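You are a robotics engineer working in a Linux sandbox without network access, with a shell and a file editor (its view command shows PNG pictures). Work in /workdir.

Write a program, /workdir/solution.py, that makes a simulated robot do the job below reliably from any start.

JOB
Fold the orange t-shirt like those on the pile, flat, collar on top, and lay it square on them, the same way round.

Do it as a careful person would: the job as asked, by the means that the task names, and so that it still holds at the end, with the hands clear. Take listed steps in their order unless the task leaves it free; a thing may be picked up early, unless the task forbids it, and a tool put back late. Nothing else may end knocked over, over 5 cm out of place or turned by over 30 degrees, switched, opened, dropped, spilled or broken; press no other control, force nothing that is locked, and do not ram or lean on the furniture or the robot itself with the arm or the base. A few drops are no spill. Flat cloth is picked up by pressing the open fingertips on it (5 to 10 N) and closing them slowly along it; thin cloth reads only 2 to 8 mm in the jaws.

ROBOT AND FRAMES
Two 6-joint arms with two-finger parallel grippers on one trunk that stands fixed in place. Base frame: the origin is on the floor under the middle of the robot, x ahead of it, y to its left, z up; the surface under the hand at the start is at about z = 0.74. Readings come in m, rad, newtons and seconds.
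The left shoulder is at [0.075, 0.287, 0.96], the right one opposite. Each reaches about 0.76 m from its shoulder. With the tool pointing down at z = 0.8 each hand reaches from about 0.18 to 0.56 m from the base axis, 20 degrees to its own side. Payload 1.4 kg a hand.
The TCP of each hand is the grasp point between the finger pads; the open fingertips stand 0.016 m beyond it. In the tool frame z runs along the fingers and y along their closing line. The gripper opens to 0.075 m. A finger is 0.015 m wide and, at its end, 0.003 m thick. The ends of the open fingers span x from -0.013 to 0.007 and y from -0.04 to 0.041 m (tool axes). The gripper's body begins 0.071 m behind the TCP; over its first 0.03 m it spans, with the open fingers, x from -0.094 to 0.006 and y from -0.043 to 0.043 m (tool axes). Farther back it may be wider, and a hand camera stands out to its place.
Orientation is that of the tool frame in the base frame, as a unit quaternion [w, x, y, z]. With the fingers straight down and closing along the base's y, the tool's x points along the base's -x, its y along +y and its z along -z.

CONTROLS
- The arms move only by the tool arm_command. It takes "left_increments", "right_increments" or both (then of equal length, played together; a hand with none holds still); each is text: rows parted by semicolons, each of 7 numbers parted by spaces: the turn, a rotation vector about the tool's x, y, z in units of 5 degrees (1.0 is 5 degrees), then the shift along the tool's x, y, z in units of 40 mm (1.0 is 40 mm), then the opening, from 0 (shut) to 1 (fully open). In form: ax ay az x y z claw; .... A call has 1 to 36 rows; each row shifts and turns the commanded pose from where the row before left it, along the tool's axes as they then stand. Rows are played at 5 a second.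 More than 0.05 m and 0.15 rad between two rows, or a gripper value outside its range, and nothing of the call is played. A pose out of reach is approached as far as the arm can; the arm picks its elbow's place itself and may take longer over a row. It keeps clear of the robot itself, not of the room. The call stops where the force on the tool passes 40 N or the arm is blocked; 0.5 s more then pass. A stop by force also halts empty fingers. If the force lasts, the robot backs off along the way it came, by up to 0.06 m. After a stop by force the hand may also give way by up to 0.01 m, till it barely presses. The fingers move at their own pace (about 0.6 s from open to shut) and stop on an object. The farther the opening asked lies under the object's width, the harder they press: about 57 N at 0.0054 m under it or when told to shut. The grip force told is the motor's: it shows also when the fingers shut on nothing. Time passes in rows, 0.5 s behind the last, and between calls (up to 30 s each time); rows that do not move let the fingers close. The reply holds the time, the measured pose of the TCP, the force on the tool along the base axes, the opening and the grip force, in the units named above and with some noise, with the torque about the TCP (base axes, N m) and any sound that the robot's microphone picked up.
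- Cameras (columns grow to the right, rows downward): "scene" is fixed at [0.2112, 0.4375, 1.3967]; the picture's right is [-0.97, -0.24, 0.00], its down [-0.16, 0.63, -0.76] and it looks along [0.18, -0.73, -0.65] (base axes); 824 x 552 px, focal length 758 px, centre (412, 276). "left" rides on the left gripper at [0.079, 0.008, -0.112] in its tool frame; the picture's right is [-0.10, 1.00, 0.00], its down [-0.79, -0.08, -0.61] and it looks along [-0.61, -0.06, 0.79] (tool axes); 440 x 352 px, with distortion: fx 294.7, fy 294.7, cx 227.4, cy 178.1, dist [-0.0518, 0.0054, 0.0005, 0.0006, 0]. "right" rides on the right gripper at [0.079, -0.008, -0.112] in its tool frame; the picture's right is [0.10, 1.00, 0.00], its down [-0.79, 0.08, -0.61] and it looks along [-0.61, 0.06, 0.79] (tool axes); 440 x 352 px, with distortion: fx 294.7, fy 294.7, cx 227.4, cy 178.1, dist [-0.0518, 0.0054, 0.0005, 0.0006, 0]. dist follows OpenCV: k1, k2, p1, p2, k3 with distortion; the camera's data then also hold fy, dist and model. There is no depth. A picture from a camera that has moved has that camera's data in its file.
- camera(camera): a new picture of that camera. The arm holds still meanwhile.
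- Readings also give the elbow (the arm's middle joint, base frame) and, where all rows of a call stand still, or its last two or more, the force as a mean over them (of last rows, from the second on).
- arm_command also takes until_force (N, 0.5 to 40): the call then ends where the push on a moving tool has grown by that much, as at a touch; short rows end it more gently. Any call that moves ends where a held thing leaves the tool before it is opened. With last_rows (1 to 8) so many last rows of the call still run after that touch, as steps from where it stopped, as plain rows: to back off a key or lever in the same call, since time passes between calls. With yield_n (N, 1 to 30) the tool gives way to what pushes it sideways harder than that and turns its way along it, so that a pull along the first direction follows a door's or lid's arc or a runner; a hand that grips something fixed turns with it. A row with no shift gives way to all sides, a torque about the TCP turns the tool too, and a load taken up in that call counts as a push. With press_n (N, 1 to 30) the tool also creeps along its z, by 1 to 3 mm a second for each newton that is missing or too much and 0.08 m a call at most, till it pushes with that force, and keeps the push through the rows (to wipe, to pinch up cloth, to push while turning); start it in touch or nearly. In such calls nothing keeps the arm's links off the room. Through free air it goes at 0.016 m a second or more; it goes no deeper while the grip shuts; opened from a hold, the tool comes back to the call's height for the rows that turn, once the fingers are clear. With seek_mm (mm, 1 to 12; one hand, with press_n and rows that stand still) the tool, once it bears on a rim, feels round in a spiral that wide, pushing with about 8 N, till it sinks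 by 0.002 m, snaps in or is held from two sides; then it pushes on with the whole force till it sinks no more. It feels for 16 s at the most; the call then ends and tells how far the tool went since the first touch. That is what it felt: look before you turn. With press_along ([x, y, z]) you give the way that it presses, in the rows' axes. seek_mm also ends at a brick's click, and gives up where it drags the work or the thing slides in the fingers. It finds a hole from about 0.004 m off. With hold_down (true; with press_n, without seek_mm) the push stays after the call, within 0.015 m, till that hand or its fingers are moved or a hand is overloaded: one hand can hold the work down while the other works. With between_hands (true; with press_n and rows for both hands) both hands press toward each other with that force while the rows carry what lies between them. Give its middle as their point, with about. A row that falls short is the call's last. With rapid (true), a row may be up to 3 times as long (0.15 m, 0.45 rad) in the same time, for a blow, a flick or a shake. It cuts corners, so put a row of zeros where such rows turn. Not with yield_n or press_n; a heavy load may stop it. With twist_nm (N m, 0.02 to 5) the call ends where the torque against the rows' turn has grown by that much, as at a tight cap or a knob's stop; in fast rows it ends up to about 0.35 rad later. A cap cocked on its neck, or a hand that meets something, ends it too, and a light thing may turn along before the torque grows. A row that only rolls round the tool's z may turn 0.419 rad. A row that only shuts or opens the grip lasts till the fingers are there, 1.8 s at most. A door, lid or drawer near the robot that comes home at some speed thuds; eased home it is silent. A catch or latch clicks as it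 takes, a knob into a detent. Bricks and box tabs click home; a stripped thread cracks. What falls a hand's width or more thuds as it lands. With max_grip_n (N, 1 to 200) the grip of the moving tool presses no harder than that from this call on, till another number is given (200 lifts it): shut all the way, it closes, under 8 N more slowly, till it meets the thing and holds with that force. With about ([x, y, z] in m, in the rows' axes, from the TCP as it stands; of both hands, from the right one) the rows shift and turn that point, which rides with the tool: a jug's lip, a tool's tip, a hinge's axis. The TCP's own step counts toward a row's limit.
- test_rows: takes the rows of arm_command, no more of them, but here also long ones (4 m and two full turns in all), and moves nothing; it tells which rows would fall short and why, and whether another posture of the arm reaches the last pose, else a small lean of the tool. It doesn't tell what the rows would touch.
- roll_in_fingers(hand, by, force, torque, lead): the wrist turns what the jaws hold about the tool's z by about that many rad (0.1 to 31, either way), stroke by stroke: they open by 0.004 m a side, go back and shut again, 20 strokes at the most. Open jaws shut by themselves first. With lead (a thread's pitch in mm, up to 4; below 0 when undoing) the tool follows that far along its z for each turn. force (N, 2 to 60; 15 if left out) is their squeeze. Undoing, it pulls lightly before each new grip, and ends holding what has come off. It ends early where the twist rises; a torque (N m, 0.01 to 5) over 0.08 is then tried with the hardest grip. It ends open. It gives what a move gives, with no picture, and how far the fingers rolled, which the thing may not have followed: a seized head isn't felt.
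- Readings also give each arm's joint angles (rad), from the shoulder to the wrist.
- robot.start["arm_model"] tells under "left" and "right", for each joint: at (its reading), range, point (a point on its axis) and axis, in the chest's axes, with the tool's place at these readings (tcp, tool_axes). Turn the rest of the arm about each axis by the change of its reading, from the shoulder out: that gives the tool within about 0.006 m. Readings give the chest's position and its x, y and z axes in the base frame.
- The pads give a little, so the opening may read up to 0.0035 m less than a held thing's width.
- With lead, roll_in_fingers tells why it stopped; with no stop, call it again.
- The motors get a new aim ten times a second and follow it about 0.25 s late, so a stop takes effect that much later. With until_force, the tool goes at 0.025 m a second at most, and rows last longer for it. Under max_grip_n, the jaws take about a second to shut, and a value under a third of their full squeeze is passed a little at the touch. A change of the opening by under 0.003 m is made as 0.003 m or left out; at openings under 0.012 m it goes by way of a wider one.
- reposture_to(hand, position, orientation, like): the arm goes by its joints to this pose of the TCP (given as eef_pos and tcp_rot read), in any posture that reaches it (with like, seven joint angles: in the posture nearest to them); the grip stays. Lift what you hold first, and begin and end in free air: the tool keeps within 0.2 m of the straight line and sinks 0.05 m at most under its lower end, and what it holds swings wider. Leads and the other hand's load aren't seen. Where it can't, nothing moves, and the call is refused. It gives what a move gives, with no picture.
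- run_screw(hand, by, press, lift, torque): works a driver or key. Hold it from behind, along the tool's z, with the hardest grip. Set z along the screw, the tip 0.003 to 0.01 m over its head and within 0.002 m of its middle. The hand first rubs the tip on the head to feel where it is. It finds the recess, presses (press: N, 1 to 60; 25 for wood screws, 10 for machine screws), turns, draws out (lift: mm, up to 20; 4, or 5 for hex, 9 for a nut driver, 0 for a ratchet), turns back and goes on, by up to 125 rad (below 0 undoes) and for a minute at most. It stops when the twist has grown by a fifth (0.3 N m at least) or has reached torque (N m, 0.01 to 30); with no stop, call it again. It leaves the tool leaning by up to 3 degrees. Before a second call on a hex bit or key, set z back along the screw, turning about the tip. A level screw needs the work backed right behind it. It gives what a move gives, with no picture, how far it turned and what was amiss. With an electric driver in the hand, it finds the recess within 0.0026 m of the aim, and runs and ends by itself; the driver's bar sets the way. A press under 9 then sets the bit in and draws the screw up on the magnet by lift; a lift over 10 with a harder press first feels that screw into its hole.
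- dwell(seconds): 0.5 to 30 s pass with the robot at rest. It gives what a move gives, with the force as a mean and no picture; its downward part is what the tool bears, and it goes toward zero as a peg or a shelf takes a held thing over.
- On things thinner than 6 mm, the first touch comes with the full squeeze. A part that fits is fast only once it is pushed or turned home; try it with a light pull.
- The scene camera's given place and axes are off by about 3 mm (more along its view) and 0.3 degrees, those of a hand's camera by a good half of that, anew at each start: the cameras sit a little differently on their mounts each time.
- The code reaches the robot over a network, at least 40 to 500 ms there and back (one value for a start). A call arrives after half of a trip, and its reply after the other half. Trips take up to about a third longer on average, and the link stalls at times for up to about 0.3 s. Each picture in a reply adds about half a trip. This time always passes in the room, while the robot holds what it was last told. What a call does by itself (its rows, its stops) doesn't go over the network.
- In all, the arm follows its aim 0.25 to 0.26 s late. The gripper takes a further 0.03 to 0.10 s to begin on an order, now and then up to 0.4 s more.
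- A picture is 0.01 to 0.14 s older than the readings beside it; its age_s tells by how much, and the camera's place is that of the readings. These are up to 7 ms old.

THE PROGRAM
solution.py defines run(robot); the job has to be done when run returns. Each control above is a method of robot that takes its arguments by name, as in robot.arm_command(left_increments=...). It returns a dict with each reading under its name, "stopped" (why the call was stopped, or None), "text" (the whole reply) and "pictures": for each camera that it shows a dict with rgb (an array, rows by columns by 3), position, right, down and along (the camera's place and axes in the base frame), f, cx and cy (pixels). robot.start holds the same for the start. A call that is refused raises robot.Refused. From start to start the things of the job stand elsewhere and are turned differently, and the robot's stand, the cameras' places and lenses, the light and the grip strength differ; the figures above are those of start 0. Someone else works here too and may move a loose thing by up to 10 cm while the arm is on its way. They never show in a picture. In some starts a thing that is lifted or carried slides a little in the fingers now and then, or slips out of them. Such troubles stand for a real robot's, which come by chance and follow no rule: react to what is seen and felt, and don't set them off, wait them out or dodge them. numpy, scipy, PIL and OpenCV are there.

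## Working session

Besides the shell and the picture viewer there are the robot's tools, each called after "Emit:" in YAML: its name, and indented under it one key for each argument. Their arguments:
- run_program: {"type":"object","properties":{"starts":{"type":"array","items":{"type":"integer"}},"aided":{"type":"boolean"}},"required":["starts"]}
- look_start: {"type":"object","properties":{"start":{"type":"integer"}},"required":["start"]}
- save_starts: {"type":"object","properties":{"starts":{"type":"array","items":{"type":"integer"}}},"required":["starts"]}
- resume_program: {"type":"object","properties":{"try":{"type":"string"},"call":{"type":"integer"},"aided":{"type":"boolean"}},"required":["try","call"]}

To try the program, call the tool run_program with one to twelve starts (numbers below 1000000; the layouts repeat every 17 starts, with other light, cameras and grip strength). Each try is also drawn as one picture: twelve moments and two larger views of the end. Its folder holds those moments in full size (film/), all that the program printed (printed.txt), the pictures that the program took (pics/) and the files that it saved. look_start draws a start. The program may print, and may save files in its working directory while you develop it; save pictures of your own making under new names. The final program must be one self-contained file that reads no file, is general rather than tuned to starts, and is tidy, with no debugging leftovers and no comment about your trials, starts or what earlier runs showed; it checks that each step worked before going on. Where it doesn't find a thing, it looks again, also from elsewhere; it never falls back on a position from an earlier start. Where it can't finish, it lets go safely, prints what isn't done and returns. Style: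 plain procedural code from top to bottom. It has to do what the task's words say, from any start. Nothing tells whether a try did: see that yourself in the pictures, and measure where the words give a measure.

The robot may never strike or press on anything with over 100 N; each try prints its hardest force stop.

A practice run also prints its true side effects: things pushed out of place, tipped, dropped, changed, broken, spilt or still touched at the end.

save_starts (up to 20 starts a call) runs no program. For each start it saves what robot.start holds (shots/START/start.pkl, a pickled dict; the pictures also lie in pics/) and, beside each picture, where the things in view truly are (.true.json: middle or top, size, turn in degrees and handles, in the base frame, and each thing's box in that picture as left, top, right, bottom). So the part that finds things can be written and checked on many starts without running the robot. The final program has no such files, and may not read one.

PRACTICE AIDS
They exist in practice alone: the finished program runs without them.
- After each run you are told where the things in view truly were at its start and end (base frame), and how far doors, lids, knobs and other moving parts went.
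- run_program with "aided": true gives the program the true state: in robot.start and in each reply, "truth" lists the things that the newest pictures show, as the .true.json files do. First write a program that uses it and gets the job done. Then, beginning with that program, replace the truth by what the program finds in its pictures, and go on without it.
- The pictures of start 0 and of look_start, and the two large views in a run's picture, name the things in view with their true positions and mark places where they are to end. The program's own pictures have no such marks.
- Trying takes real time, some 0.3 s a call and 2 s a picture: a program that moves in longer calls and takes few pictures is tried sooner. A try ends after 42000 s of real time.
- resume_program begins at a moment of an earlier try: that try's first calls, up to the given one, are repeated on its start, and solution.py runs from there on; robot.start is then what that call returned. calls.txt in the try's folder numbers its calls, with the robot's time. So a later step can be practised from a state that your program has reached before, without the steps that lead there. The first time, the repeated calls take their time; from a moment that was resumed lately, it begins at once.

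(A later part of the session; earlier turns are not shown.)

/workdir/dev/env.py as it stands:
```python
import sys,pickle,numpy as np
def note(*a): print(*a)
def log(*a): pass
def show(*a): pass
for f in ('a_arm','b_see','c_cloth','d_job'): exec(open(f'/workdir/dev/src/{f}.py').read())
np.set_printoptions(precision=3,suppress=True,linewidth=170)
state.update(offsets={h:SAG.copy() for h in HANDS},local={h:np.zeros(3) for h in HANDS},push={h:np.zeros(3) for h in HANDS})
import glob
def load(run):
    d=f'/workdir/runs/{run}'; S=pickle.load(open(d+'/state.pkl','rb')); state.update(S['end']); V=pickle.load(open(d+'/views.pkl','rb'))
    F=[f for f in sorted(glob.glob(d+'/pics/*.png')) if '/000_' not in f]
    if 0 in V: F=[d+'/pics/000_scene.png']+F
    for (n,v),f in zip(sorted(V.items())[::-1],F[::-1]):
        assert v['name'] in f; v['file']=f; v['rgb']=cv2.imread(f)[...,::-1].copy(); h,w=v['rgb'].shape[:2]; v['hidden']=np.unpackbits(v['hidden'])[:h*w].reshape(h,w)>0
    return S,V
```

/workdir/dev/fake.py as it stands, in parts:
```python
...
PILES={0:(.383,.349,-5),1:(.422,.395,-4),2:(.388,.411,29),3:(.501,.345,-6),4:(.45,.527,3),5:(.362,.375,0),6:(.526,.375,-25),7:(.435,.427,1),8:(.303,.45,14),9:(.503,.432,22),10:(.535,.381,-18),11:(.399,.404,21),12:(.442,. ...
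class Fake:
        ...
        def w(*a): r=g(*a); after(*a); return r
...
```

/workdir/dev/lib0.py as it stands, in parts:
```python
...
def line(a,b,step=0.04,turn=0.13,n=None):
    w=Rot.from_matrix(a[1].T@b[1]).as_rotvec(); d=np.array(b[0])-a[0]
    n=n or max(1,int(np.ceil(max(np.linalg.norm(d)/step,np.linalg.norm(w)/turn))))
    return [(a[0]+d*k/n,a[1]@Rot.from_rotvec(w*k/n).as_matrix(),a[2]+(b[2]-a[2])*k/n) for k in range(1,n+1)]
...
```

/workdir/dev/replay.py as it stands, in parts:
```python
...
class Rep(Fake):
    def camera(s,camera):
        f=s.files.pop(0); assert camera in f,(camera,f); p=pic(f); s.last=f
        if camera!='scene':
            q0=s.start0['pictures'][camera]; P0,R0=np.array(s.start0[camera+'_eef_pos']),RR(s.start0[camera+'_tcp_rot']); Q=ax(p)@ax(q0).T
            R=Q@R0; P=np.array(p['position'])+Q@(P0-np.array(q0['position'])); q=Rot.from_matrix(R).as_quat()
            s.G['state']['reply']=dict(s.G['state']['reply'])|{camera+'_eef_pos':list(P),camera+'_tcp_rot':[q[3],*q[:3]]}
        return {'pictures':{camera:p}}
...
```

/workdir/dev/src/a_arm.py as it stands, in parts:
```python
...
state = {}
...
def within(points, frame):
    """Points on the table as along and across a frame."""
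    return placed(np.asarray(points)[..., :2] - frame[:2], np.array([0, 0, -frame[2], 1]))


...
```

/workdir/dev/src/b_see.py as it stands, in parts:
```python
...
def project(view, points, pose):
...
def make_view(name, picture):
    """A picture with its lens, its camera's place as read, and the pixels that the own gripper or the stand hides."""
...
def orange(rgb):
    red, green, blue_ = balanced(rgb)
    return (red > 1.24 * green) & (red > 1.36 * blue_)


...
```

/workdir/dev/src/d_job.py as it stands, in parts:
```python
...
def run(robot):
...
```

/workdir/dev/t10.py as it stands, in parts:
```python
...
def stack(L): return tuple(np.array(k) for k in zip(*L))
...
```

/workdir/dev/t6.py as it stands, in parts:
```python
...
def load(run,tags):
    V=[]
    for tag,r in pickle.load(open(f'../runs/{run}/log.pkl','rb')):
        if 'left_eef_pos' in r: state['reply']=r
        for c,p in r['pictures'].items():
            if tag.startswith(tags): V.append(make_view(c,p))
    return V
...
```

```bash
cd /workdir/dev; cat t81.py; grep -h "fit half\|fit strip\|fit folded\|TELL end\|survey" ../runs/125_start196/log.txt | cut -c1-200; for r in 076 079 084 088 089 090; do ls -d ../runs/${r}_* | head -1 | xargs -I{} sh -c 'echo {} $(ls {})'; done; df -h /workdir | tail -1
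```

```text
from env import *
import re
R=[]
for d in sorted(glob.glob('/workdir/runs/*')):
    if int(d.split('/')[-1][:3])<70: continue
    try: L=open(d+'/log.txt').read().split('\n')
    except Exception: continue
    k=[i for i,l in enumerate(L) if l.startswith('## fit half')]; k2=[i for i,l in enumerate(L) if l.startswith('## fit strip')]
    if not k or not k2 or not any('survey' in l for l in L): continue
    num=lambda l:[float(x) for x in re.findall(r'-?\d+\.?\d*',l)]
    h=num(L[k[0]]); s=num(L[k2[0]]); t=[num(l) for l in L[:k[0]] if 'touch left' in l][-1]; se=[num(l) for l in L[:k[0]] if 'settle left' in l][-1]
    t2=[num(l) for l in L[:k2[0]] if 'touch right' in l][-1]; t3=[num(l) for l in L[k2[0]:] if 'touch left' in l]
    n=int(d.split('start')[1]); R.append([int(d.split('/')[-1][:3]),n,n%17,t[0],t3[0][0] if t3 else 0,se[0],se[1],h[4]*1e3,h[5]*1e3,t2[0],s[4]*1e3,s[5]*1e3,s[7]*1e3,s[8]*1e3])
R=np.array(R); R=R[np.argsort(R[:,8])]
print('  run     n   lay touch  t3  sx    sy   mid   top touchR Lmid Ltop Rmid Rtop',len(R))
for r in list(R[:14])+list(R[-4:]): print(*[f'{k:5.0f}' for k in r])
print(R.mean(0).round(1),R.std(0).round(1)); print(np.corrcoef(R.T)[8].round(2)); print(np.corrcoef(R.T)[13].round(2))
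## survey [ 0.191 -0.003 -0.064  0.994] [0.99, 0.95, 0.97, 0.99, 0.9]
fit folded [0.502 0.432] 22.9 [-0.003 -0.004  0.001] 0.8
fit folded [0.501 0.432] 111.2 [-0.027  0.017  0.   ] 0.74
fit folded [0.502 0.432] 202.9 [-0.003 -0.004 -0.   ] 0.78
fit folded [0.502 0.432] 291.5 [-0.027  0.017 -0.001] 0.74
## fit half [0.187 0.013] -2.3 [-0.007 -0.004 -0.001  0.     0.    -0.     0.001 -0.    -0.   ] 0.97
## fit strip [0.182 0.014] -3.2 [-0.014 -0.006 -0.005 -0.01  -0.006 -0.007  0.001  0.003 -0.004] 0.9
## fit folded [0.306 0.002] -8.1 [-0. -0. -0.] 0.76
fit folded [0.502 0.432] 23.4 [-0.003 -0.004  0.001] 0.79
fit folded [0.502 0.432] 111.8 [-0.026  0.018  0.   ] 0.74
fit folded [0.502 0.432] 203.3 [-0.003 -0.004 -0.   ] 0.79
fit folded [0.502 0.432] 292.0 [-0.026  0.018 -0.001] 0.75
fit folded [0.498 0.436] 23.9 [-0.003 -0.003  0.001] 0.76
fit folded [0.498 0.436] 112.7 [-0.027  0.017 -0.   ] 0.75
fit folded [0.498 0.436] 203.8 [-0.003 -0.003 -0.001] 0.75
fit folded [0.498 0.436] 292.8 [-0.027  0.017 -0.001] 0.75
## fit folded [0.592 0.198] 28.3 [-0.006 -0.006  0.002] 0.86
## fit folded [0.589 0.199] 115.9 [-0.027  0.006  0.   ] 0.66
## fit folded [0.592 0.198] 208.0 [-0.006 -0.006 -0.   ] 0.86
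## fit folded [0.589 0.199] 295.9 [-0.027  0.007 -0.   ] 0.69
fit folded [0.499 0.436] 24.8 [-0.003 -0.004  0.001] 0.79
fit folded [0.499 0.435] 113.2 [-0.026  0.018  0.   ] 0.76
fit folded [0.499 0.436] 204.4 [-0.003 -0.004 -0.   ] 0.76
fit folded [0.499 0.435] 293.0 [-0.026  0.018 -0.001] 0.76
## fit folded [0.606 0.183] 26.9 [-0.002 -0.007  0.002] 0.88
## fit folded [0.604 0.183] 113.2 [-0.029  0.012  0.   ] 0.73
## fit folded [0.606 0.183] 207.4 [-0.002 -0.008  0.   ] 0.83
## fit folded [0.604 0.183] 293.5 [-0.029  0.012 -0.001] 0.75
fit folded [0.499 0.436] 23.7 [-0.004 -0.004  0.001] 0.81
fit folded [0.499 0.436] 112.4 [-0.026  0.018  0.   ] 0.75
fit folded [0.499 0.436] 203.6 [-0.004 -0.004 -0.   ] 0.81
fit folded [0.499 0.436] 292.6 [-0.027  0.018 -0.001] 0.75
## fit folded [0.493 0.431] 27.2 [-0.013 -0.003  0.001] 0.76
## fit folded [0.492 0.43 ] 115.9 [-0.025  0.007 -0.   ] 0.72
## fit folded [0.493 0.431] 207.5 [-0.012 -0.003  0.001] 0.7
## fit folded [0.492 0.43 ] 295.8 [-0.025  0.007  0.   ] 0.72
## fit folded [0.492 0.432] 28.5 [-0.01  -0.001  0.002] 0.74
## fit folded [0.491 0.432] 116.1 [-0.023  0.009  0.   ] 0.68
## fit folded [0.492 0.433] 209.3 [-0.007 -0.003  0.001] 0.75
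## fit folded [0.491 0.432] 295.8 [-0.022  0.009  0.   ] 0.68
TELL end blue [-6, 20] 3 [[-113, -102, 40], [94, -104, 40], [87, 99, 69], [-120, 87, 59]] sep 17 top 0.814
../runs/076_start48 calls.txt film.png log.pkl log.txt printed.txt solution.py state.pkl views.pkl
../runs/079_start102 calls.txt film.png printed.txt solution.py
../runs/084_start103 calls.txt film.png log.pkl log.txt printed.txt solution.py state.pkl views.pkl
../runs/088_start114 calls.txt film.png printed.txt solution.py
../runs/089_start126 calls.txt film.png log.pkl log.txt printed.txt solution.py state.pkl views.pkl
../runs/090_start138 calls.txt film.png log.pkl log.txt printed.txt solution.py state.pkl views.pkl
/dev/vda        252G  3.3G   78G   5% /
```

```bash
cd /workdir/dev; cat > t84.py <<'E'
import glob,re,pickle,numpy as np
R=[]
num=lambda l:[float(x) for x in re.findall(r'-?\d+\.?\d*',l)]
for d in sorted(glob.glob('/workdir/runs/*')):
    if int(d.split('/')[-1][:3])<76: continue
    try: L=open(d+'/log.txt').read().split('\n')
    except Exception: continue
    k=[l for l in L if l.startswith('## fit half')]; k2=[l for l in L if l.startswith('## fit strip')]; e=[l for l in L if l.startswith('TELL end')]; sv=[l for l in L if 'survey' in l]
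    if not (k and k2 and e and sv): continue
    S=pickle.load(open(d+'/state.pkl','rb'))['end']; h=num(k[0]); s=num(k2[0]); C=np.array(num(e[-1])[3:15]).reshape(4,3); sv=num(sv[-1])
    o=[l for l in L if l.startswith('## off pile')]
    R.append([int(d.split('/')[-1][:3]),int(d.split('start')[1]),S['half_width']*1e3,sv[3]*1e3,sv[1]+0.3*sv[2]<-0.02,107+h[4]*1e3-10.5,107+h[5]*1e3,107+s[4]*1e3-10.5,107+s[5]*1e3,107+s[6]*1e3,107+s[7]*1e3,107+s[8]*1e3,np.linalg.norm(C[0,:2]-C[3,:2]),np.linalg.norm(C[1,:2]-C[2,:2]),num(o[-1])[-1]*1e3])
R=np.array(R); R=R[np.argsort(R[:,5]+R[:,6]-2*R[:,2])]; np.save('/tmp/R.npy',R)
print('  run     n    hw scale drawn  hmid  htop  Lmid  Ltop  Rhem  Rmid  Rtop  fold collar  fit',len(R))
for r in R: print(*[f'{k:5.0f}' for k in r])
np.set_printoptions(linewidth=200,suppress=True); print(R.mean(0).round(1)); print(R.std(0).round(1)); print(np.corrcoef(R.T)[[6,11,13,14]].round(2))
E
python3 t84.py
```

```text
  run     n    hw scale drawn  hmid  htop  Lmid  Ltop  Rhem  Rmid  Rtop  fold collar  fit 60
  112   185    99   996     0    78    81    84    86    96    98    93   179   197   196
   86   108   101   987     0    86    77    90    79    99    92    88   173   187   195
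   76    66   104   993     0    90    88    94    95   102   102   104   186   209   212
   90   149    98   996     1    84    87    86    89    98    95    91   177   171   191
   76    72   104  1000     0    90    95    96    97   103   105   103   187   216   219
  112   195    99   995     1    84    93    86    95    98    91    94   179   185   196
   76    55   104   996     0    92    95    94    95   104   101    99   187   190   204
  112   191   100   997     0    82    95    88    95    94    94    94   176   178   201
  112   183    99   994     1    88    89    90    94    97    97    95   183   237   220
   89   134   102   996     0    88    96    92    97   100   101   100   190   200   207
   76    48   104   995     1    90    99    92    97   102    93    97   189   190   200
  125   206    99   994     1    88    91    90    97    95    96    96   178   181   195
  125   200    98   997     1    88    90    84    92    88    91    95   168   161   191
   90   142    98   995     1    86    93    88    92    95    89    96   173   174   192
  112   194    99   998     0    88    92    94    94   100    94    97   188   196   204
   89   132   101   993     1    90    95    90    97    98    99    97   189   235   227
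   76    77   106   997     1    94   100    96   108   105   107    98   199   220   218
   76    58   104   997     0    94    99    98    98   104   103   102   189   211   217
   76    54   103   995     1    92    98    94   100    99   101   101   192   209   221
  112   189    99   996     1    90    94    92    99   101    97    96   181   197   203
  125   202    99   997     0    88    94    92    98    97   101   104   188   194   213
   89   127   102   993     1    90   100    92   101   100   100    98   188   212   209
   90   138    99   995     1    88    96    88    96    98    96    96   176   195   198
   90   143    98   997     0    90    95    94    93    97    95    98   188   205   201
   89   129   101   994     1    90   100    90    99    95    93    99   180   199   205
  125   211    99   997     0    90    96    94    95    97    96   100   185   190   196
   89   133   101   994     1    92   100    94   103    97    95   102   188   183   207
   76    71   102   993     1    94   101    94   101   101   102   101   189   218   216
   90   148    98   993     1    90    96    92    95    95    95    96   178   215   198
   76    79   103   991     1    94   102    98   103   107   102   102   199   221   221
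   76    75   104   997     0    96   104    92    92   102    93    98   186   205   201
  125   204    99   999     1    88   102    90   100    92    96    98   167   172   202
   89   126   102   997     0    96   101    96    98   103    97   101   193   194   208
  125   209    99   998     1    90   101    92    97    99    99    96   189   205   208
  125   197    98   988     1    90    99    92   102   100    99   101   196   226   211
   76    60   105   996     1    92   111    94   105   107   106   101   198   201   214
  112   192    98   998     1    88   103    88    99    93    95    94   180   199   197
  125   201    98   997     1    88   101    90   100    95    94   100   179   185   196
   90   145   100   997     1    88   105    90    98    97    96    96   179   197   201
  112   193    98   992     1    90   100    92    96    95    93    96   178   188   196
   90   139    98   997     1    92    99    92   100   100    98   101   190   210   210
   90   146    98   993     1    92    99    90    97    94    96   100   191   201   207
   89   135   101   996     1    92   105    94   104   100   102    98   188   199   216
   89   131   101   993     1    94   103    94    99    99   101   100   196   227   215
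   89   136   102   993     1    94   107    94   104   103   101    98   196   209   221
   90   144   100   994     1    92   105    92   104   100   101    99   188   213   211
   89   137   102   998     1    98   102    96   100   104   103    99   199   212   227
   89   128   102   996     1    94   109    92   103   102   103    98   192   216   209
  112   182    98   996     1    92   104    92    98    95    98   100   186   230   219
   76    62   103   994     1    98   108    98   105   103   103   105   190   199   215
  112   181    98   993     1    94   102    96   102   101   100   100   189   204   212
  125   196    99   994     1    92   106    90   102    97   101   100   189   203   207
   90   141    99   997     1    92   108    92   100    98    97   100   187   211   217
   90   147    98   992     1    94   105    92    98    96   100    99   192   187   207
  112   179   100   999     1    96   109    92   102   100   100    98   189   206   213
  125   199    98   991     1    96   105    94   100   100    97    99   186   196   217
  125   198    97   991     1    94   105    94    98    96    96   100   189   194   205
  112   186    99   991     1    92   110    94   105    94    99   100   191   199   211
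   89   130   101   992     1    98   112    94   103   102   105   101   198   224   214
   87   107   102   993     1   100   119    98   104   102   100   104   198   223   229
[ 97.7 143.8 100.3 994.9   0.8  91.   99.6  92.2  98.2  98.8  98.2  98.5 186.5 201.9 208.2]
[17.4 48.6  2.2  2.6  0.4  3.9  7.4  3.2  4.9  3.7  4.   3.2  7.5 15.9  9.5]
[[-0.1  -0.11  0.15 -0.    0.46  0.74  1.    0.53  0.81  0.25  0.42  0.55  0.55  0.32  0.49]
 [-0.23 -0.34  0.36  0.   -0.02  0.64  0.55  0.73  0.65  0.39  0.57  1.    0.63  0.37  0.61]
 [-0.31 -0.29  0.3  -0.19  0.13  0.44  0.32  0.47  0.38  0.46  0.58  0.37  0.65  1.    0.76]
 [-0.33 -0.37  0.44 -0.09  0.17  0.64  0.49  0.68  0.6   0.55  0.73  0.61  0.75  0.76  1.  ]]
```

```bash
cd /workdir/dev; cat mont.py; ls ../runs/146_start215/pics/*.png | xargs -n1 basename | tr '\n' ' '; echo; ls ../runs/146_start224/pics/*.png | xargs -n1 basename | tr '\n' ' '; cat env.py; cat fin2.py
```

```text
import sys,cv2,numpy as np,glob,os
# mont.py out cols height files...
out,cols,H=sys.argv[1],int(sys.argv[2]),int(sys.argv[3]); ims=[]
for f in sys.argv[4:]:
    im=cv2.imread(f); im=cv2.resize(im,(round(im.shape[1]*H/im.shape[0]),H),interpolation=cv2.INTER_AREA if H<im.shape[0] else cv2.INTER_CUBIC)
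    cv2.putText(im,os.path.basename(f)[:-4],(4,16),0,0.55,(0,255,255),1,cv2.LINE_AA); ims.append(im)
rows=[np.hstack(ims[i:i+cols]) for i in range(0,len(ims),cols)]
W=max(r.shape[1] for r in rows)
cv2.imwrite(out,np.vstack([np.pad(r,((0,0),(0,W-r.shape[1]),(0,0))) for r in rows]))
000_left.png 000_right.png 000_scene.png 003_left.png 006_left.png 010_right.png 012_right.png 016_left.png 019_left.png 025_right.png 031_left.png 043_left.png 047_right.png 052_left.png 058_right.png 069_left.png 073_right.png 078_left.png 079_right.png 090_left.png 093_right.png 097_left.png 101_left.png 105_left.png 114_left.png 117_left.png 120_left.png 126_left.png 131_left.png 135_left.png 147_left.png 
000_left.png 000_right.png 000_scene.png 003_left.png 006_left.png 010_right.png 012_right.png 016_left.png 019_left.png 024_right.png 030_left.png 042_left.png 046_right.png 051_left.png 057_right.png 068_left.png 072_right.png 082_left.png 086_right.png 091_left.png 092_right.png 104_left.png 107_right.png 111_left.png 114_left.png 119_left.png 127_left.png 130_left.png 133_left.png 139_left.png 143_left.png 148_left.png 160_left.png import sys,pickle,numpy as np
def note(*a): print(*a)
def log(*a): pass
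def show(*a): pass
for f in ('a_arm','b_see','c_cloth','d_job'): exec(open(f'/workdir/dev/src/{f}.py').read())
np.set_printoptions(precision=3,suppress=True,linewidth=170)
state.update(offsets={h:SAG.copy() for h in HANDS},local={h:np.zeros(3) for h in HANDS},push={h:np.zeros(3) for h in HANDS})
import glob
def load(run):
    d=f'/workdir/runs/{run}'; S=pickle.load(open(d+'/state.pkl','rb')); state.update(S['end']); V=pickle.load(open(d+'/views.pkl','rb'))
    F=[f for f in sorted(glob.glob(d+'/pics/*.png')) if '/000_' not in f]
    if 0 in V: F=[d+'/pics/000_scene.png']+F
    for (n,v),f in zip(sorted(V.items())[::-1],F[::-1]):
        assert v['name'] in f; v['file']=f; v['rgb']=cv2.imread(f)[...,::-1].copy(); h,w=v['rgb'].shape[:2]; v['hidden']=np.unpackbits(v['hidden'])[:h*w].reshape(h,w)>0
    return S,V
# fin2.py out size runs... : final top views of final builds, rectified about the pile found in the first look
from env import *
import glob,json
from fake import PILES
out,S=sys.argv[1],int(sys.argv[2]); ims=[]
for d in [k for a in sys.argv[3:] for k in sorted(glob.glob('/workdir/runs/'+a))]:
    run=d.split('/')[-1]; f=sorted(glob.glob(d+'/pics/*left.png'))[-1]; p=json.load(open(f[:-3]+'json')); p['rgb']=cv2.imread(f)[...,::-1].copy()
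    v=make_view('x',p); q=PILES[int(run.split('start')[1])%17]; fr=np.array([q[0],q[1],np.radians(q[2]),1]); pose=v['pose']
    m=(orange(v['rgb'])|blue(v['rgb'])).astype('u1'); h=0.165
    def remap(im,fr,h,S):
        G=placed(np.stack(np.meshgrid(np.linspace(h,-h,S),np.linspace(h,-h,S),indexing='ij'),-1),fr)
        pix=project(v,np.concatenate([G,np.full((S,S,1),0.79)],-1),pose).astype('f4'); return cv2.remap(im,pix[...,0],pix[...,1],cv2.INTER_CUBIC),G
    M,G=remap(m,fr,0.22,220)
    if M.sum()<3000: continue
    fr[:2]=G[M>0].mean(0); im,_=remap(v['rgb'],fr,h,S); im=np.clip(im*(235.0/np.percentile(im,98)),0,255).astype('u1')
    r=np.array([[.122,.1075],[.122,-.1075],[-.122,-.1075],[-.122,.1075]])
    cv2.polylines(im,[np.round((h-r[:,::-1])/2/h*S).astype('i4')],True,(0,255,255),1)
    cv2.putText(im,run,(4,14),0,0.5,(255,255,0),1,cv2.LINE_AA); ims.append(im[...,::-1])
cols=4 if len(ims)>6 else 3
rows=[np.hstack(ims[i:i+cols]) for i in range(0,len(ims),cols)]; W=max(r.shape[1] for r in rows)
cv2.imwrite(out,np.vstack([np.pad(r,((0,0),(0,W-r.shape[1]),(0,0))) for r in rows]))
```

```bash
cd /workdir/dev; cat > t85.py <<'E'
# rectified views of the strip (first look after both side folds) or of the folded shirt
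from env import *
import json
def view_of(f):
    p=json.load(open(f[:-3]+'json')); p['rgb']=cv2.imread(f)[...,::-1].copy(); return make_view('x',p)
def rect(v,z,hx,hy,k):
    def remap(im,c,hx,hy,k):
        G=np.stack(np.meshgrid(np.linspace(hx,-hx,int(2*hx*k)),np.linspace(hy,-hy,int(2*hy*k)),indexing='ij'),-1)+c
        pix=project(v,np.concatenate([G,np.full((*G.shape[:2],1),z)],-1),v['pose']).astype('f4'); return cv2.remap(im,pix[...,0],pix[...,1],cv2.INTER_CUBIC),G
    M,G=remap(orange(v['rgb']).astype('u1'),np.array([0.43,0]),0.35,0.3,300); im,_=remap(v['rgb'],G[M>0].mean(0),hx,hy,k)
    g=im[...,0].astype(float); m=np.median(g[orange(im)]); return np.clip((g/m-0.6)*420,0,255).astype('u1')
which=int(sys.argv[2]); ims=[]
for n in sys.argv[3:]:
    d=[k for k in sorted(glob.glob(f'/workdir/runs/*_start{n}')) if k.split('/')[-1][:3] in('112','125','146') or int(n)>224][0]
    F=[f for f in sorted(glob.glob(d+'/pics/*right.png')) if json.load(open(f[:-3]+'json'))['position'][2]>1.0 and '/000' not in f]
    im=rect(view_of(F[which]),0.746,0.26 if which>0 else 0.15,0.125,880); cv2.putText(im,n,(4,14),0,0.5,255,1,cv2.LINE_AA); ims.append(im)
cols=7; rows=[np.hstack(ims[i:i+cols]) for i in range(0,len(ims),cols)]; W=max(r.shape[1] for r in rows)
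cv2.imwrite(sys.argv[1],np.vstack([np.pad(r,((0,0),(0,W-r.shape[1]))) for r in rows]))
E
python3 t85.py /tmp/s.png 3 215 224 183 182 202 181 197 216 218 222 221 201 193 214
```

```text
(no output)
```

View /tmp/s.png

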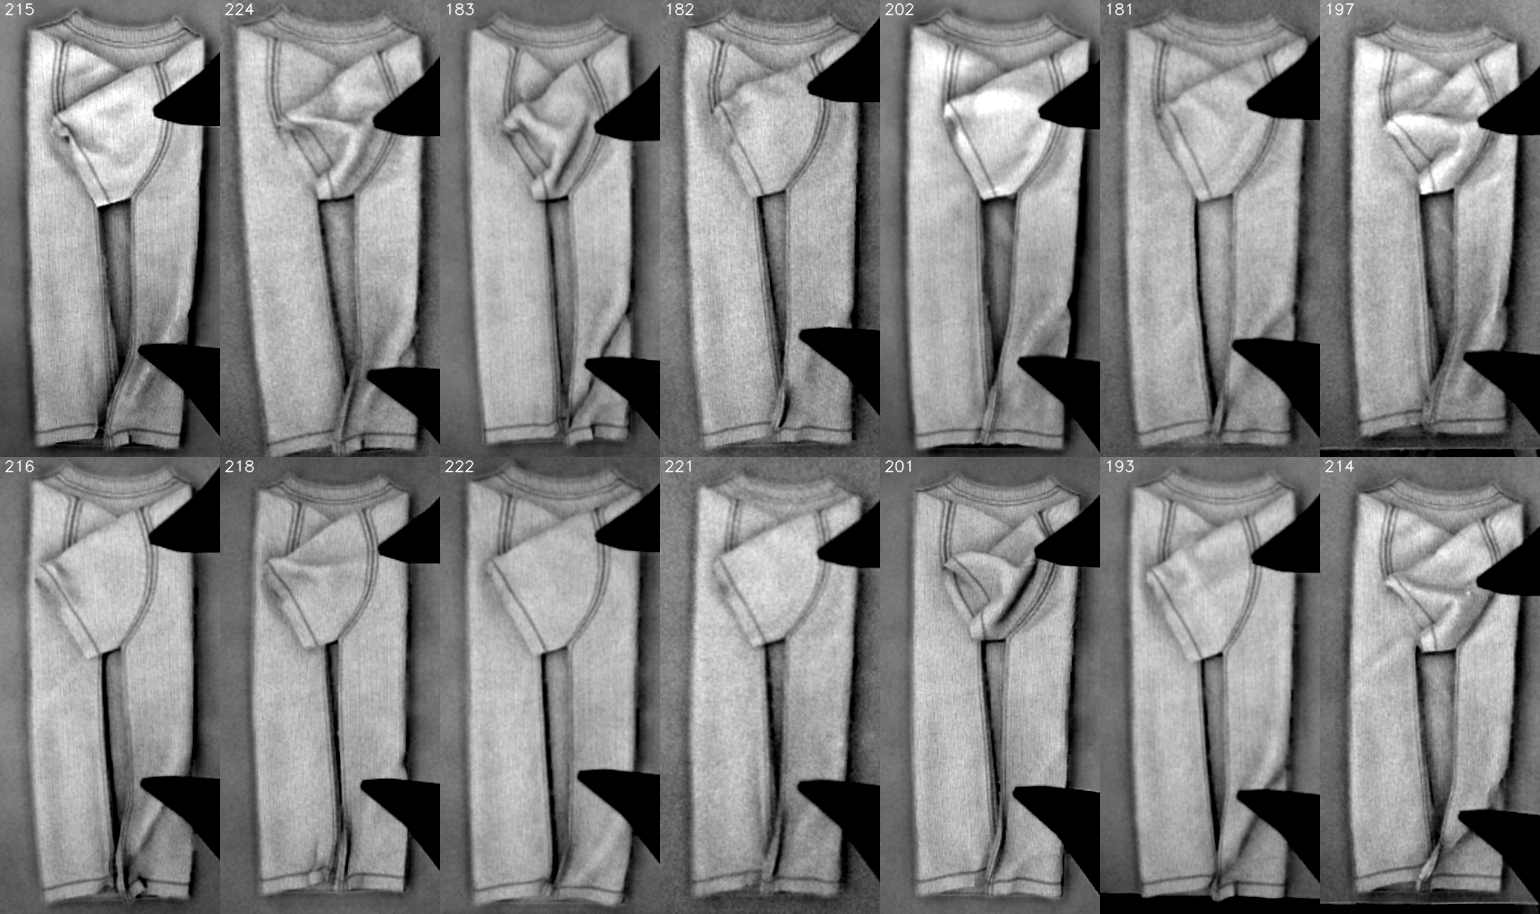

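```bash
cd /workdir/dev; grep -l -i "wall" t*.py | head; python3 - <<'E'
import glob,json
fs=[]
for n in range(213,225):
    F=sorted(glob.glob(f'/workdir/runs/146_start{n}/pics/*left.png')); fs.append(F[-1])
import subprocess; subprocess.run(['python3','mont.py','/tmp/m.png','4','300']+fs)
E
ls ../runs/146_start223/film; cat ../shots/0/pics/*scene.true.json | head -c 1500
```

```text
t.py
00_0s.png
01_20s.png
02_36s.png
03_52s.png
04_70s.png
05_89s.png
06_101s.png
07_120s.png
08_152s.png
09_182s.png
10_216s.png
11_245s.png
{"time_s": 0.0, "things": [{"name": "orange t-shirt", "centre": [0.457, -0.049, 0.742], "corners": [[0.573, -0.328, 0.743], [0.594, 0.221, 0.743], [0.205, 0.144, 0.742], [0.19, -0.221, 0.742]], "top_z": 0.748, "own_corners": [[0.19, -0.221, 0.742], [0.205, 0.144, 0.742], [0.594, 0.221, 0.743], [0.573, -0.328, 0.743]], "lies_open": 1.0, "neck": [0.681, -0.057, 0.742], "box": [53, 244, 561, 552]}, {"name": "folded blue t-shirt", "centre": [0.383, 0.349, 0.771], "size": [0.215, 0.244, 0.021], "yaw": -95.0, "tilt": 0, "foot_top_z": [0.761, 0.781]}, {"name": "folded grey t-shirt", "centre": [0.383, 0.346, 0.75], "size": [0.215, 0.244, 0.021], "yaw": -96.0, "tilt": 0, "foot_top_z": [0.738, 0.762]}]}
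```

View /tmp/m.png

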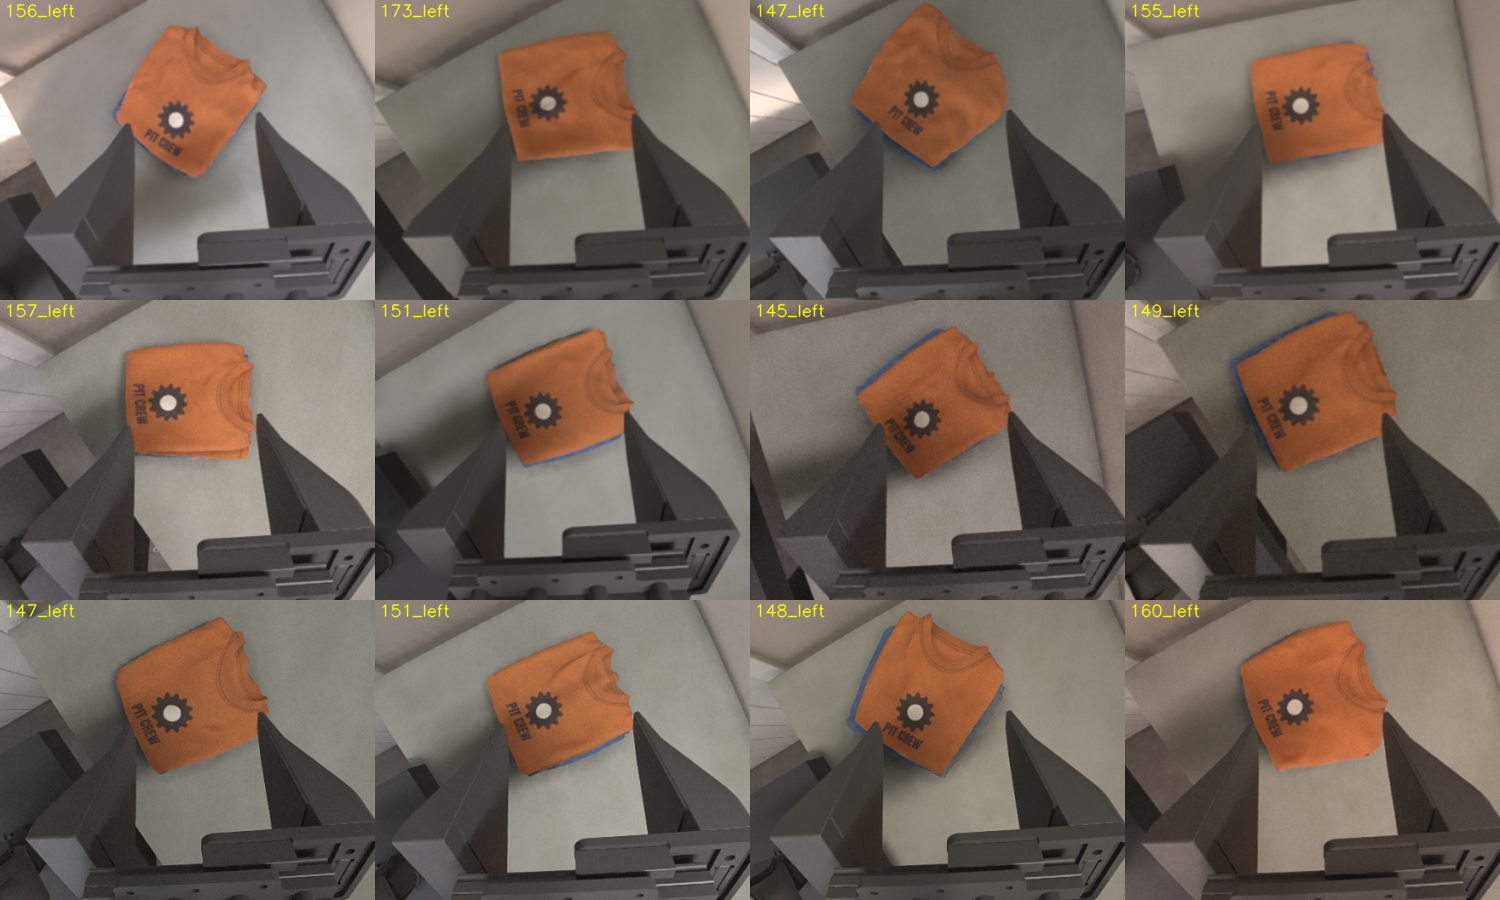

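View /workdir/runs/146_start223/film.png

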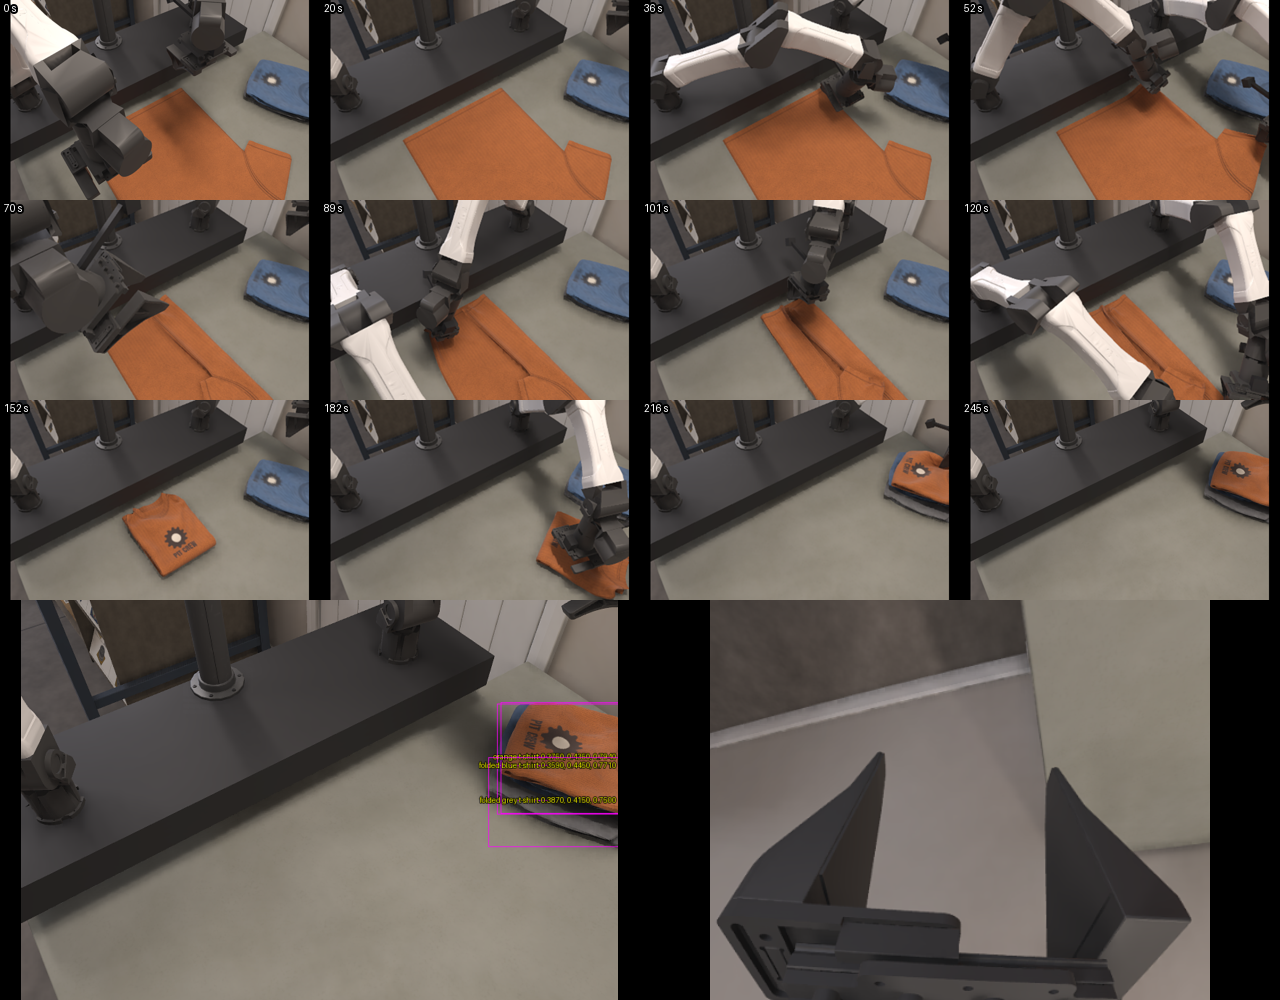

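```bash
cd /workdir/dev; cat > t86.py <<'E'
from env import *
import json
from fake import PILES
ims=[]
for lay in range(17):
    D=[k for k in sorted(glob.glob('/workdir/runs/*')) if k.split('/')[-1][:3] in('112','125','146') and int(k.split('start')[1])%17==lay and len(glob.glob(k+'/pics/*left.png'))>12]
    if not D: continue
    f=sorted(glob.glob(D[-1]+'/pics/*left.png'))[-1]; p=json.load(open(f[:-3]+'json')); p['rgb']=cv2.imread(f)[...,::-1].copy(); v=make_view('x',p)
    G=np.stack(np.meshgrid(np.linspace(0.7,0.1,240),np.linspace(0.95,0.3,260),indexing='ij'),-1)
    pix=project(v,np.concatenate([G,np.full((*G.shape[:2],1),0.74)],-1),v['pose']).astype('f4'); im=cv2.remap(v['rgb'],pix[...,0],pix[...,1],cv2.INTER_CUBIC); im=np.clip(im*1.5,0,255).astype('u1')
    for y in (0.5,0.6,0.7,0.8): c=int((0.95-y)*400); cv2.line(im,(c,110),(c,130),(0,255,255),1); cv2.putText(im,str(y)[1:],(c-8,145),0,0.4,(0,255,255),1)
    cv2.putText(im,f'{lay} {PILES[lay][1]}',(4,14),0,0.5,(255,255,0),1,cv2.LINE_AA); ims.append(im[...,::-1])
cols=6; rows=[np.hstack(ims[i:i+cols]) for i in range(0,len(ims),cols)]; W=max(r.shape[1] for r in rows)
cv2.imwrite('/tmp/w.png',np.vstack([np.pad(r,((0,0),(0,W-r.shape[1]),(0,0))) for r in rows]))
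E
python3 t86.py
```

```text
(no output)
```

View /tmp/w.png

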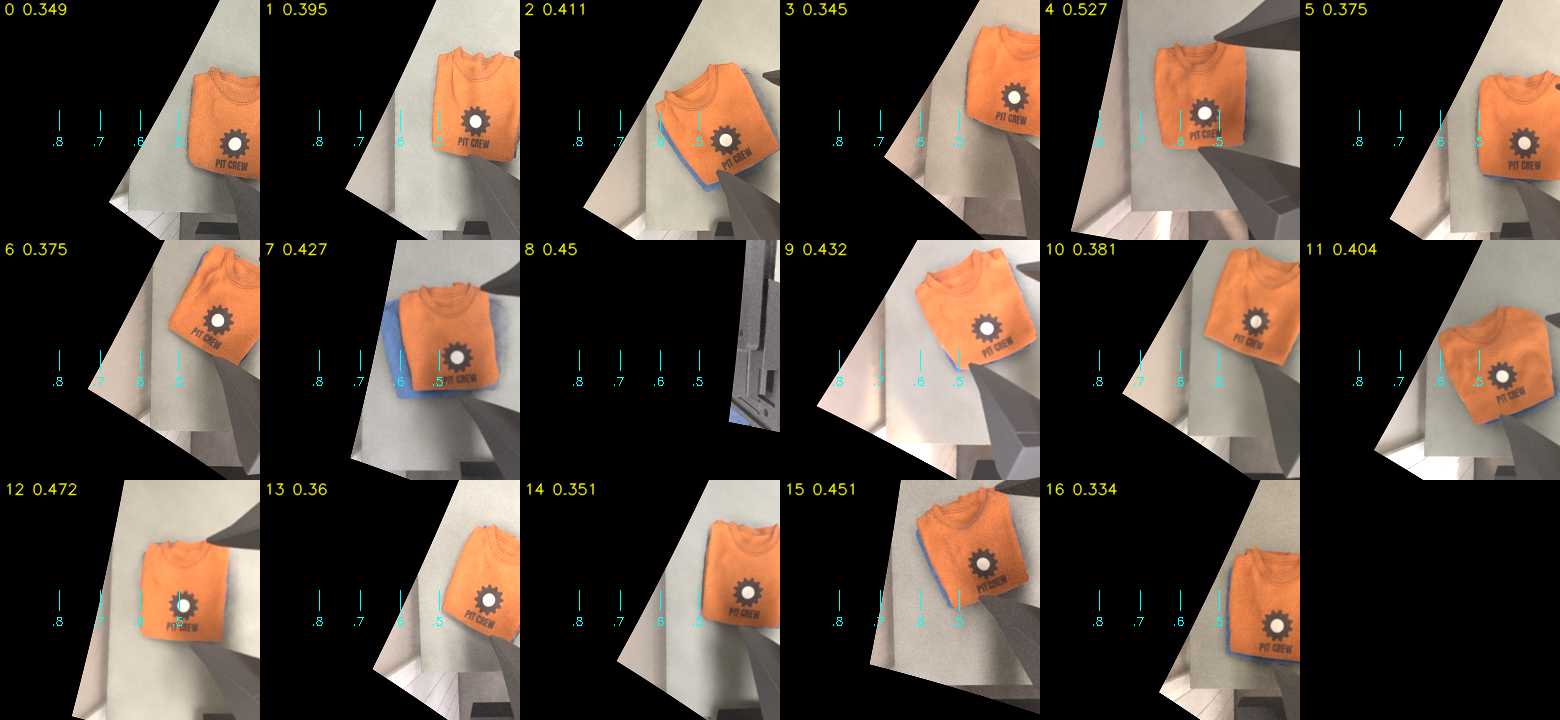

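```bash
cd /workdir/runs; cat 146_start222/printed.txt; wc -l 146_start222/calls.txt 146_start221/calls.txt; sed -n '1,3p' 146_start222/calls.txt | cut -c1-200; paste <(awk '{print $1,$2,$3,$4}' 146_start222/calls.txt | cut -c1-50 | sed -n '86,152p') <(awk '{print $1,$2,$3,$4}' 146_start221/calls.txt | cut -c1-50| sed -n '86,152p') | column -t | head -70
```

```text
Trying again: the arm fell short of its way (out of reach).
The t-shirt lies folded on the pile.
 119 146_start222/calls.txt
 116 146_start221/calls.txt
 235 total
1 1.9 s arm_command
2 4.9 s arm_command
3 5.1 s camerabash: column: command not found
```

```bash
cd /workdir/runs; for r in 222 221; do awk '{printf "%s%s ", ($4=="camera"?"C":""), ($4=="camera"?$1:sprintf("%.1f",$2-p)); p=$2}' 146_start$r/calls.txt; echo; done
```

```text
1.9 3.0 C3 3.1 C5 2.9 3.5 C8 3.5 C10 2.9 5.1 C13 4.8 4.3 1.1 C17 1.7 1.3 2.6 3.4 C22 1.5 1.0 2.6 2.8 3.7 2.0 3.0 2.8 C31 3.3 3.4 C34 3.9 4.8 1.2 C38 1.7 1.4 2.6 3.2 C43 1.5 2.6 4.1 2.2 4.0 2.7 C50 3.2 3.4 C53 4.0 3.7 1.2 C57 C58 1.5 0.9 2.6 0.9 5.7 1.5 2.0 1.2 2.0 1.2 5.2 3.2 C71 3.3 3.4 C74 3.9 4.6 C77 2.6 1.4 C80 3.3 1.7 2.2 C84 3.7 1.4 1.6 6.8 1.6 2.8 C91 7.2 C93 4.0 1.4 C96 1.6 1.0 2.6 2.2 C101 4.5 4.2 3.6 C105 3.7 1.7 3.6 C109 3.9 1.4 2.2 2.2 2.1 2.4 2.2 2.2 3.6 C119 
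1.8 2.8 C3 2.8 C5 2.6 3.2 C8 3.2 C10 2.6 5.0 C13 1.1 C15 4.5 4.1 1.0 C19 1.6 1.1 2.5 3.3 C24 1.2 0.8 2.4 2.8 3.5 1.9 2.8 3.1 C33 3.1 3.0 C36 3.0 4.8 1.0 C40 1.5 1.4 2.4 3.1 C45 1.2 2.4 4.1 1.9 3.8 2.6 C52 3.0 3.0 C55 3.0 3.9 1.1 C59 C60 1.2 0.9 2.4 0.8 5.3 1.9 4.6 6.6 C69 3.1 3.0 C72 3.0 4.6 C75 2.4 1.1 C78 3.0 1.6 2.3 C82 3.0 1.2 1.4 6.3 1.4 2.4 C89 6.9 C91 4.0 1.2 C94 1.4 2.4 2.0 C98 3.8 4.0 3.4 C102 3.5 1.6 3.4 C106 3.7 1.2 2.1 2.0 2.0 2.2 2.0 2.1 3.4 C116 
```

```bash
cd /workdir/dev; cat > t87.py <<'E'
# right cuff's true place in the strip, before the draw and at the end
from env import *
R=[]
for d in [k for a in sys.argv[1:] for k in sorted(glob.glob('/workdir/runs/'+a))]:
    try: L=pickle.load(open(d+'/log.pkl','rb')); S=pickle.load(open(d+'/state.pkl','rb'))
    except Exception: continue
    T=[(n,tag,o) for n,tag,r,_ in L for o in r.get('truth',[]) if 'own_corners' in o]
    dr=[n for n,tag,r,_ in L if tag.startswith('pinch<draw')]; hf=[n for n,tag,r,_ in L if 'fold_in_half' in tag]
    if not dr or not hf or not T or not any('pat_flat' in k[1] for k in L): continue
    n0=dr[-1]; sh=S[n0][0]['shirt']; st=S[hf[0]][0]['shirt']; pl=S[n0][0]['pile']
    a=[o for n,_,o in T if n<hf[0]][-1]; b=[o for n,_,o in T if n<n0-1][-1]; e=T[-1][2]
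    cs=within(np.array(a['own_corners']),st['frame'])[3]; cb=within(np.array(b['own_corners']),sh['frame']); C=within(np.array(e['corners']),pl['frame']); ce=within(np.array(e['own_corners']),pl['frame'])[3]-C.mean(0)
    fr=C[np.argsort(C[:,0])[2:]]; nk=within(np.array(e['neck']),pl['frame'])[1]-fr[:,1].mean()
    R.append(np.r_[int(d.split('/')[-1][:3]),int(d.split('start')[1]),1e3*np.r_[cs[0],st['outline'][1:3,1].mean()-cs[1],st['outline'][1:3,1].mean()-st['outline'][-3:-1,1].mean(),cb[3,0],sh['outline'][1,1]-cb[3,1],ce,np.ptp(fr[:,1]),nk]])
R=np.array(R); R=R[np.argsort(R[:,6])]
print('  run    n  s_al s_gap s_wid  b_al b_gap  e_al  e_ac e_wid  neck')
for r in R: print(*[f'{k:5.0f}' for k in r])
print(*[f'{k:5.0f}' for k in R.mean(0)]); print(*[f'{k:5.0f}' for k in R.std(0)])
E
python3 t87.py '089*' '090*' '112*' '125*'
```

```text
  run    n  s_al s_gap s_wid  b_al b_gap  e_al  e_ac e_wid  neck
   89   129   353    48   191   -55    94   -29     9   198    11
  125   197   353    56   197   -35    95   -14    12   226     5
   89   130   375    38   202   -43   106   -26     4   224    17
   90   139   352    49   195   -36   107   -22     2   210    19
   89   137   376    35   199   -27   108   -25    -6   211     7
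  112   183   355    55   189    -8   110     5     7   236    20
  125   201   374    53   193   -37   111   -25   -11   185     7
   90   146   354    44   192   -45   111   -22    -8   200     4
  112   191   376    44   186   -21   111   -23   -14   178     6
  112   181   381    42   199   -26   113   -17    -6   203     8
  112   194   379    31   190   -25   116   -17   -11   195     8
   90   149   375    27   180   -17   116    -9   -27   171    -6
  125   198   371    24   194   -21   116   -16   -23   194     7
  125   204   380    33   192   -40   117   -30   -13   171    14
   90   141   380    37   195   -17   117   -10    -7   210    22
   89   136   373    36   199   -15   118    -3   -17   208     9
  125   209   376    33   192   -29   119   -19   -11   205    10
   90   143   388    27   190   -15   120    -3   -25   204    12
  112   179   368    34   197   -37   120   -26    -9   206    17
  125   202   390    45   197   -17   121    -8    -5   192    -6
   90   142   364    25   183   -37   121   -39   -25   175     7
  125   206   380    33   190   -19   122   -12   -22   181     4
   89   135   380    35   199   -24   123   -15   -21   198     5
  112   193   374    24   189   -21   123   -19   -26   188    -2
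  112   189   375    31   193   -19   124    -5   -23   197    21
  112   195   373    23   183   -17   124   -14   -21   186     1
   89   128   368    39   199   -12   124     0   -15   216     8
   89   126   380    36   197   -19   125   -18   -24   192    -6
  112   186   379    37   199   -18   125   -15   -19   199     9
   89   132   380    40   192    22   125    30   -19   233    15
   89   134   390    47   195   -16   126   -10   -14   193    -4
  125   199   369    31   196   -38   127   -14   -24   196     2
   89   127   380    37   196    -2   127     2   -21   212     1
   90   138   377    32   189   -17   128    -6   -24   195     3
   90   147   370    34   195   -14   128    -2   -15   187    11
   89   131   376    41   198   -20   129    11   -15   226    17
  125   196   359    38   197   -24   129    -7   -18   203     7
   90   144   376    40   198    -3   130     8   -30   213     9
  112   182   373    42   194   -33   130    -4    -6   229    25
   90   148   370    27   189   -26   131   -12   -22   213     3
  125   211   379    33   193   -18   133    -5   -27   188    -2
  112   192   375    26   188   -14   134   -10   -32   199    -4
  125   200   369    11   180   -11   138    -6   -37   161     7
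   89   133   381    36   197   -16   139    10   -38   182     2
  112   185   383    20   181     6   139    15   -37   193   -11
   90   145   362    25   190   -11   151     2   -40   196     7
  104   166   373    36   193   -21   122   -10   -17   200     7
   15    30     9     9     5    14    11    13    12    17     8
```

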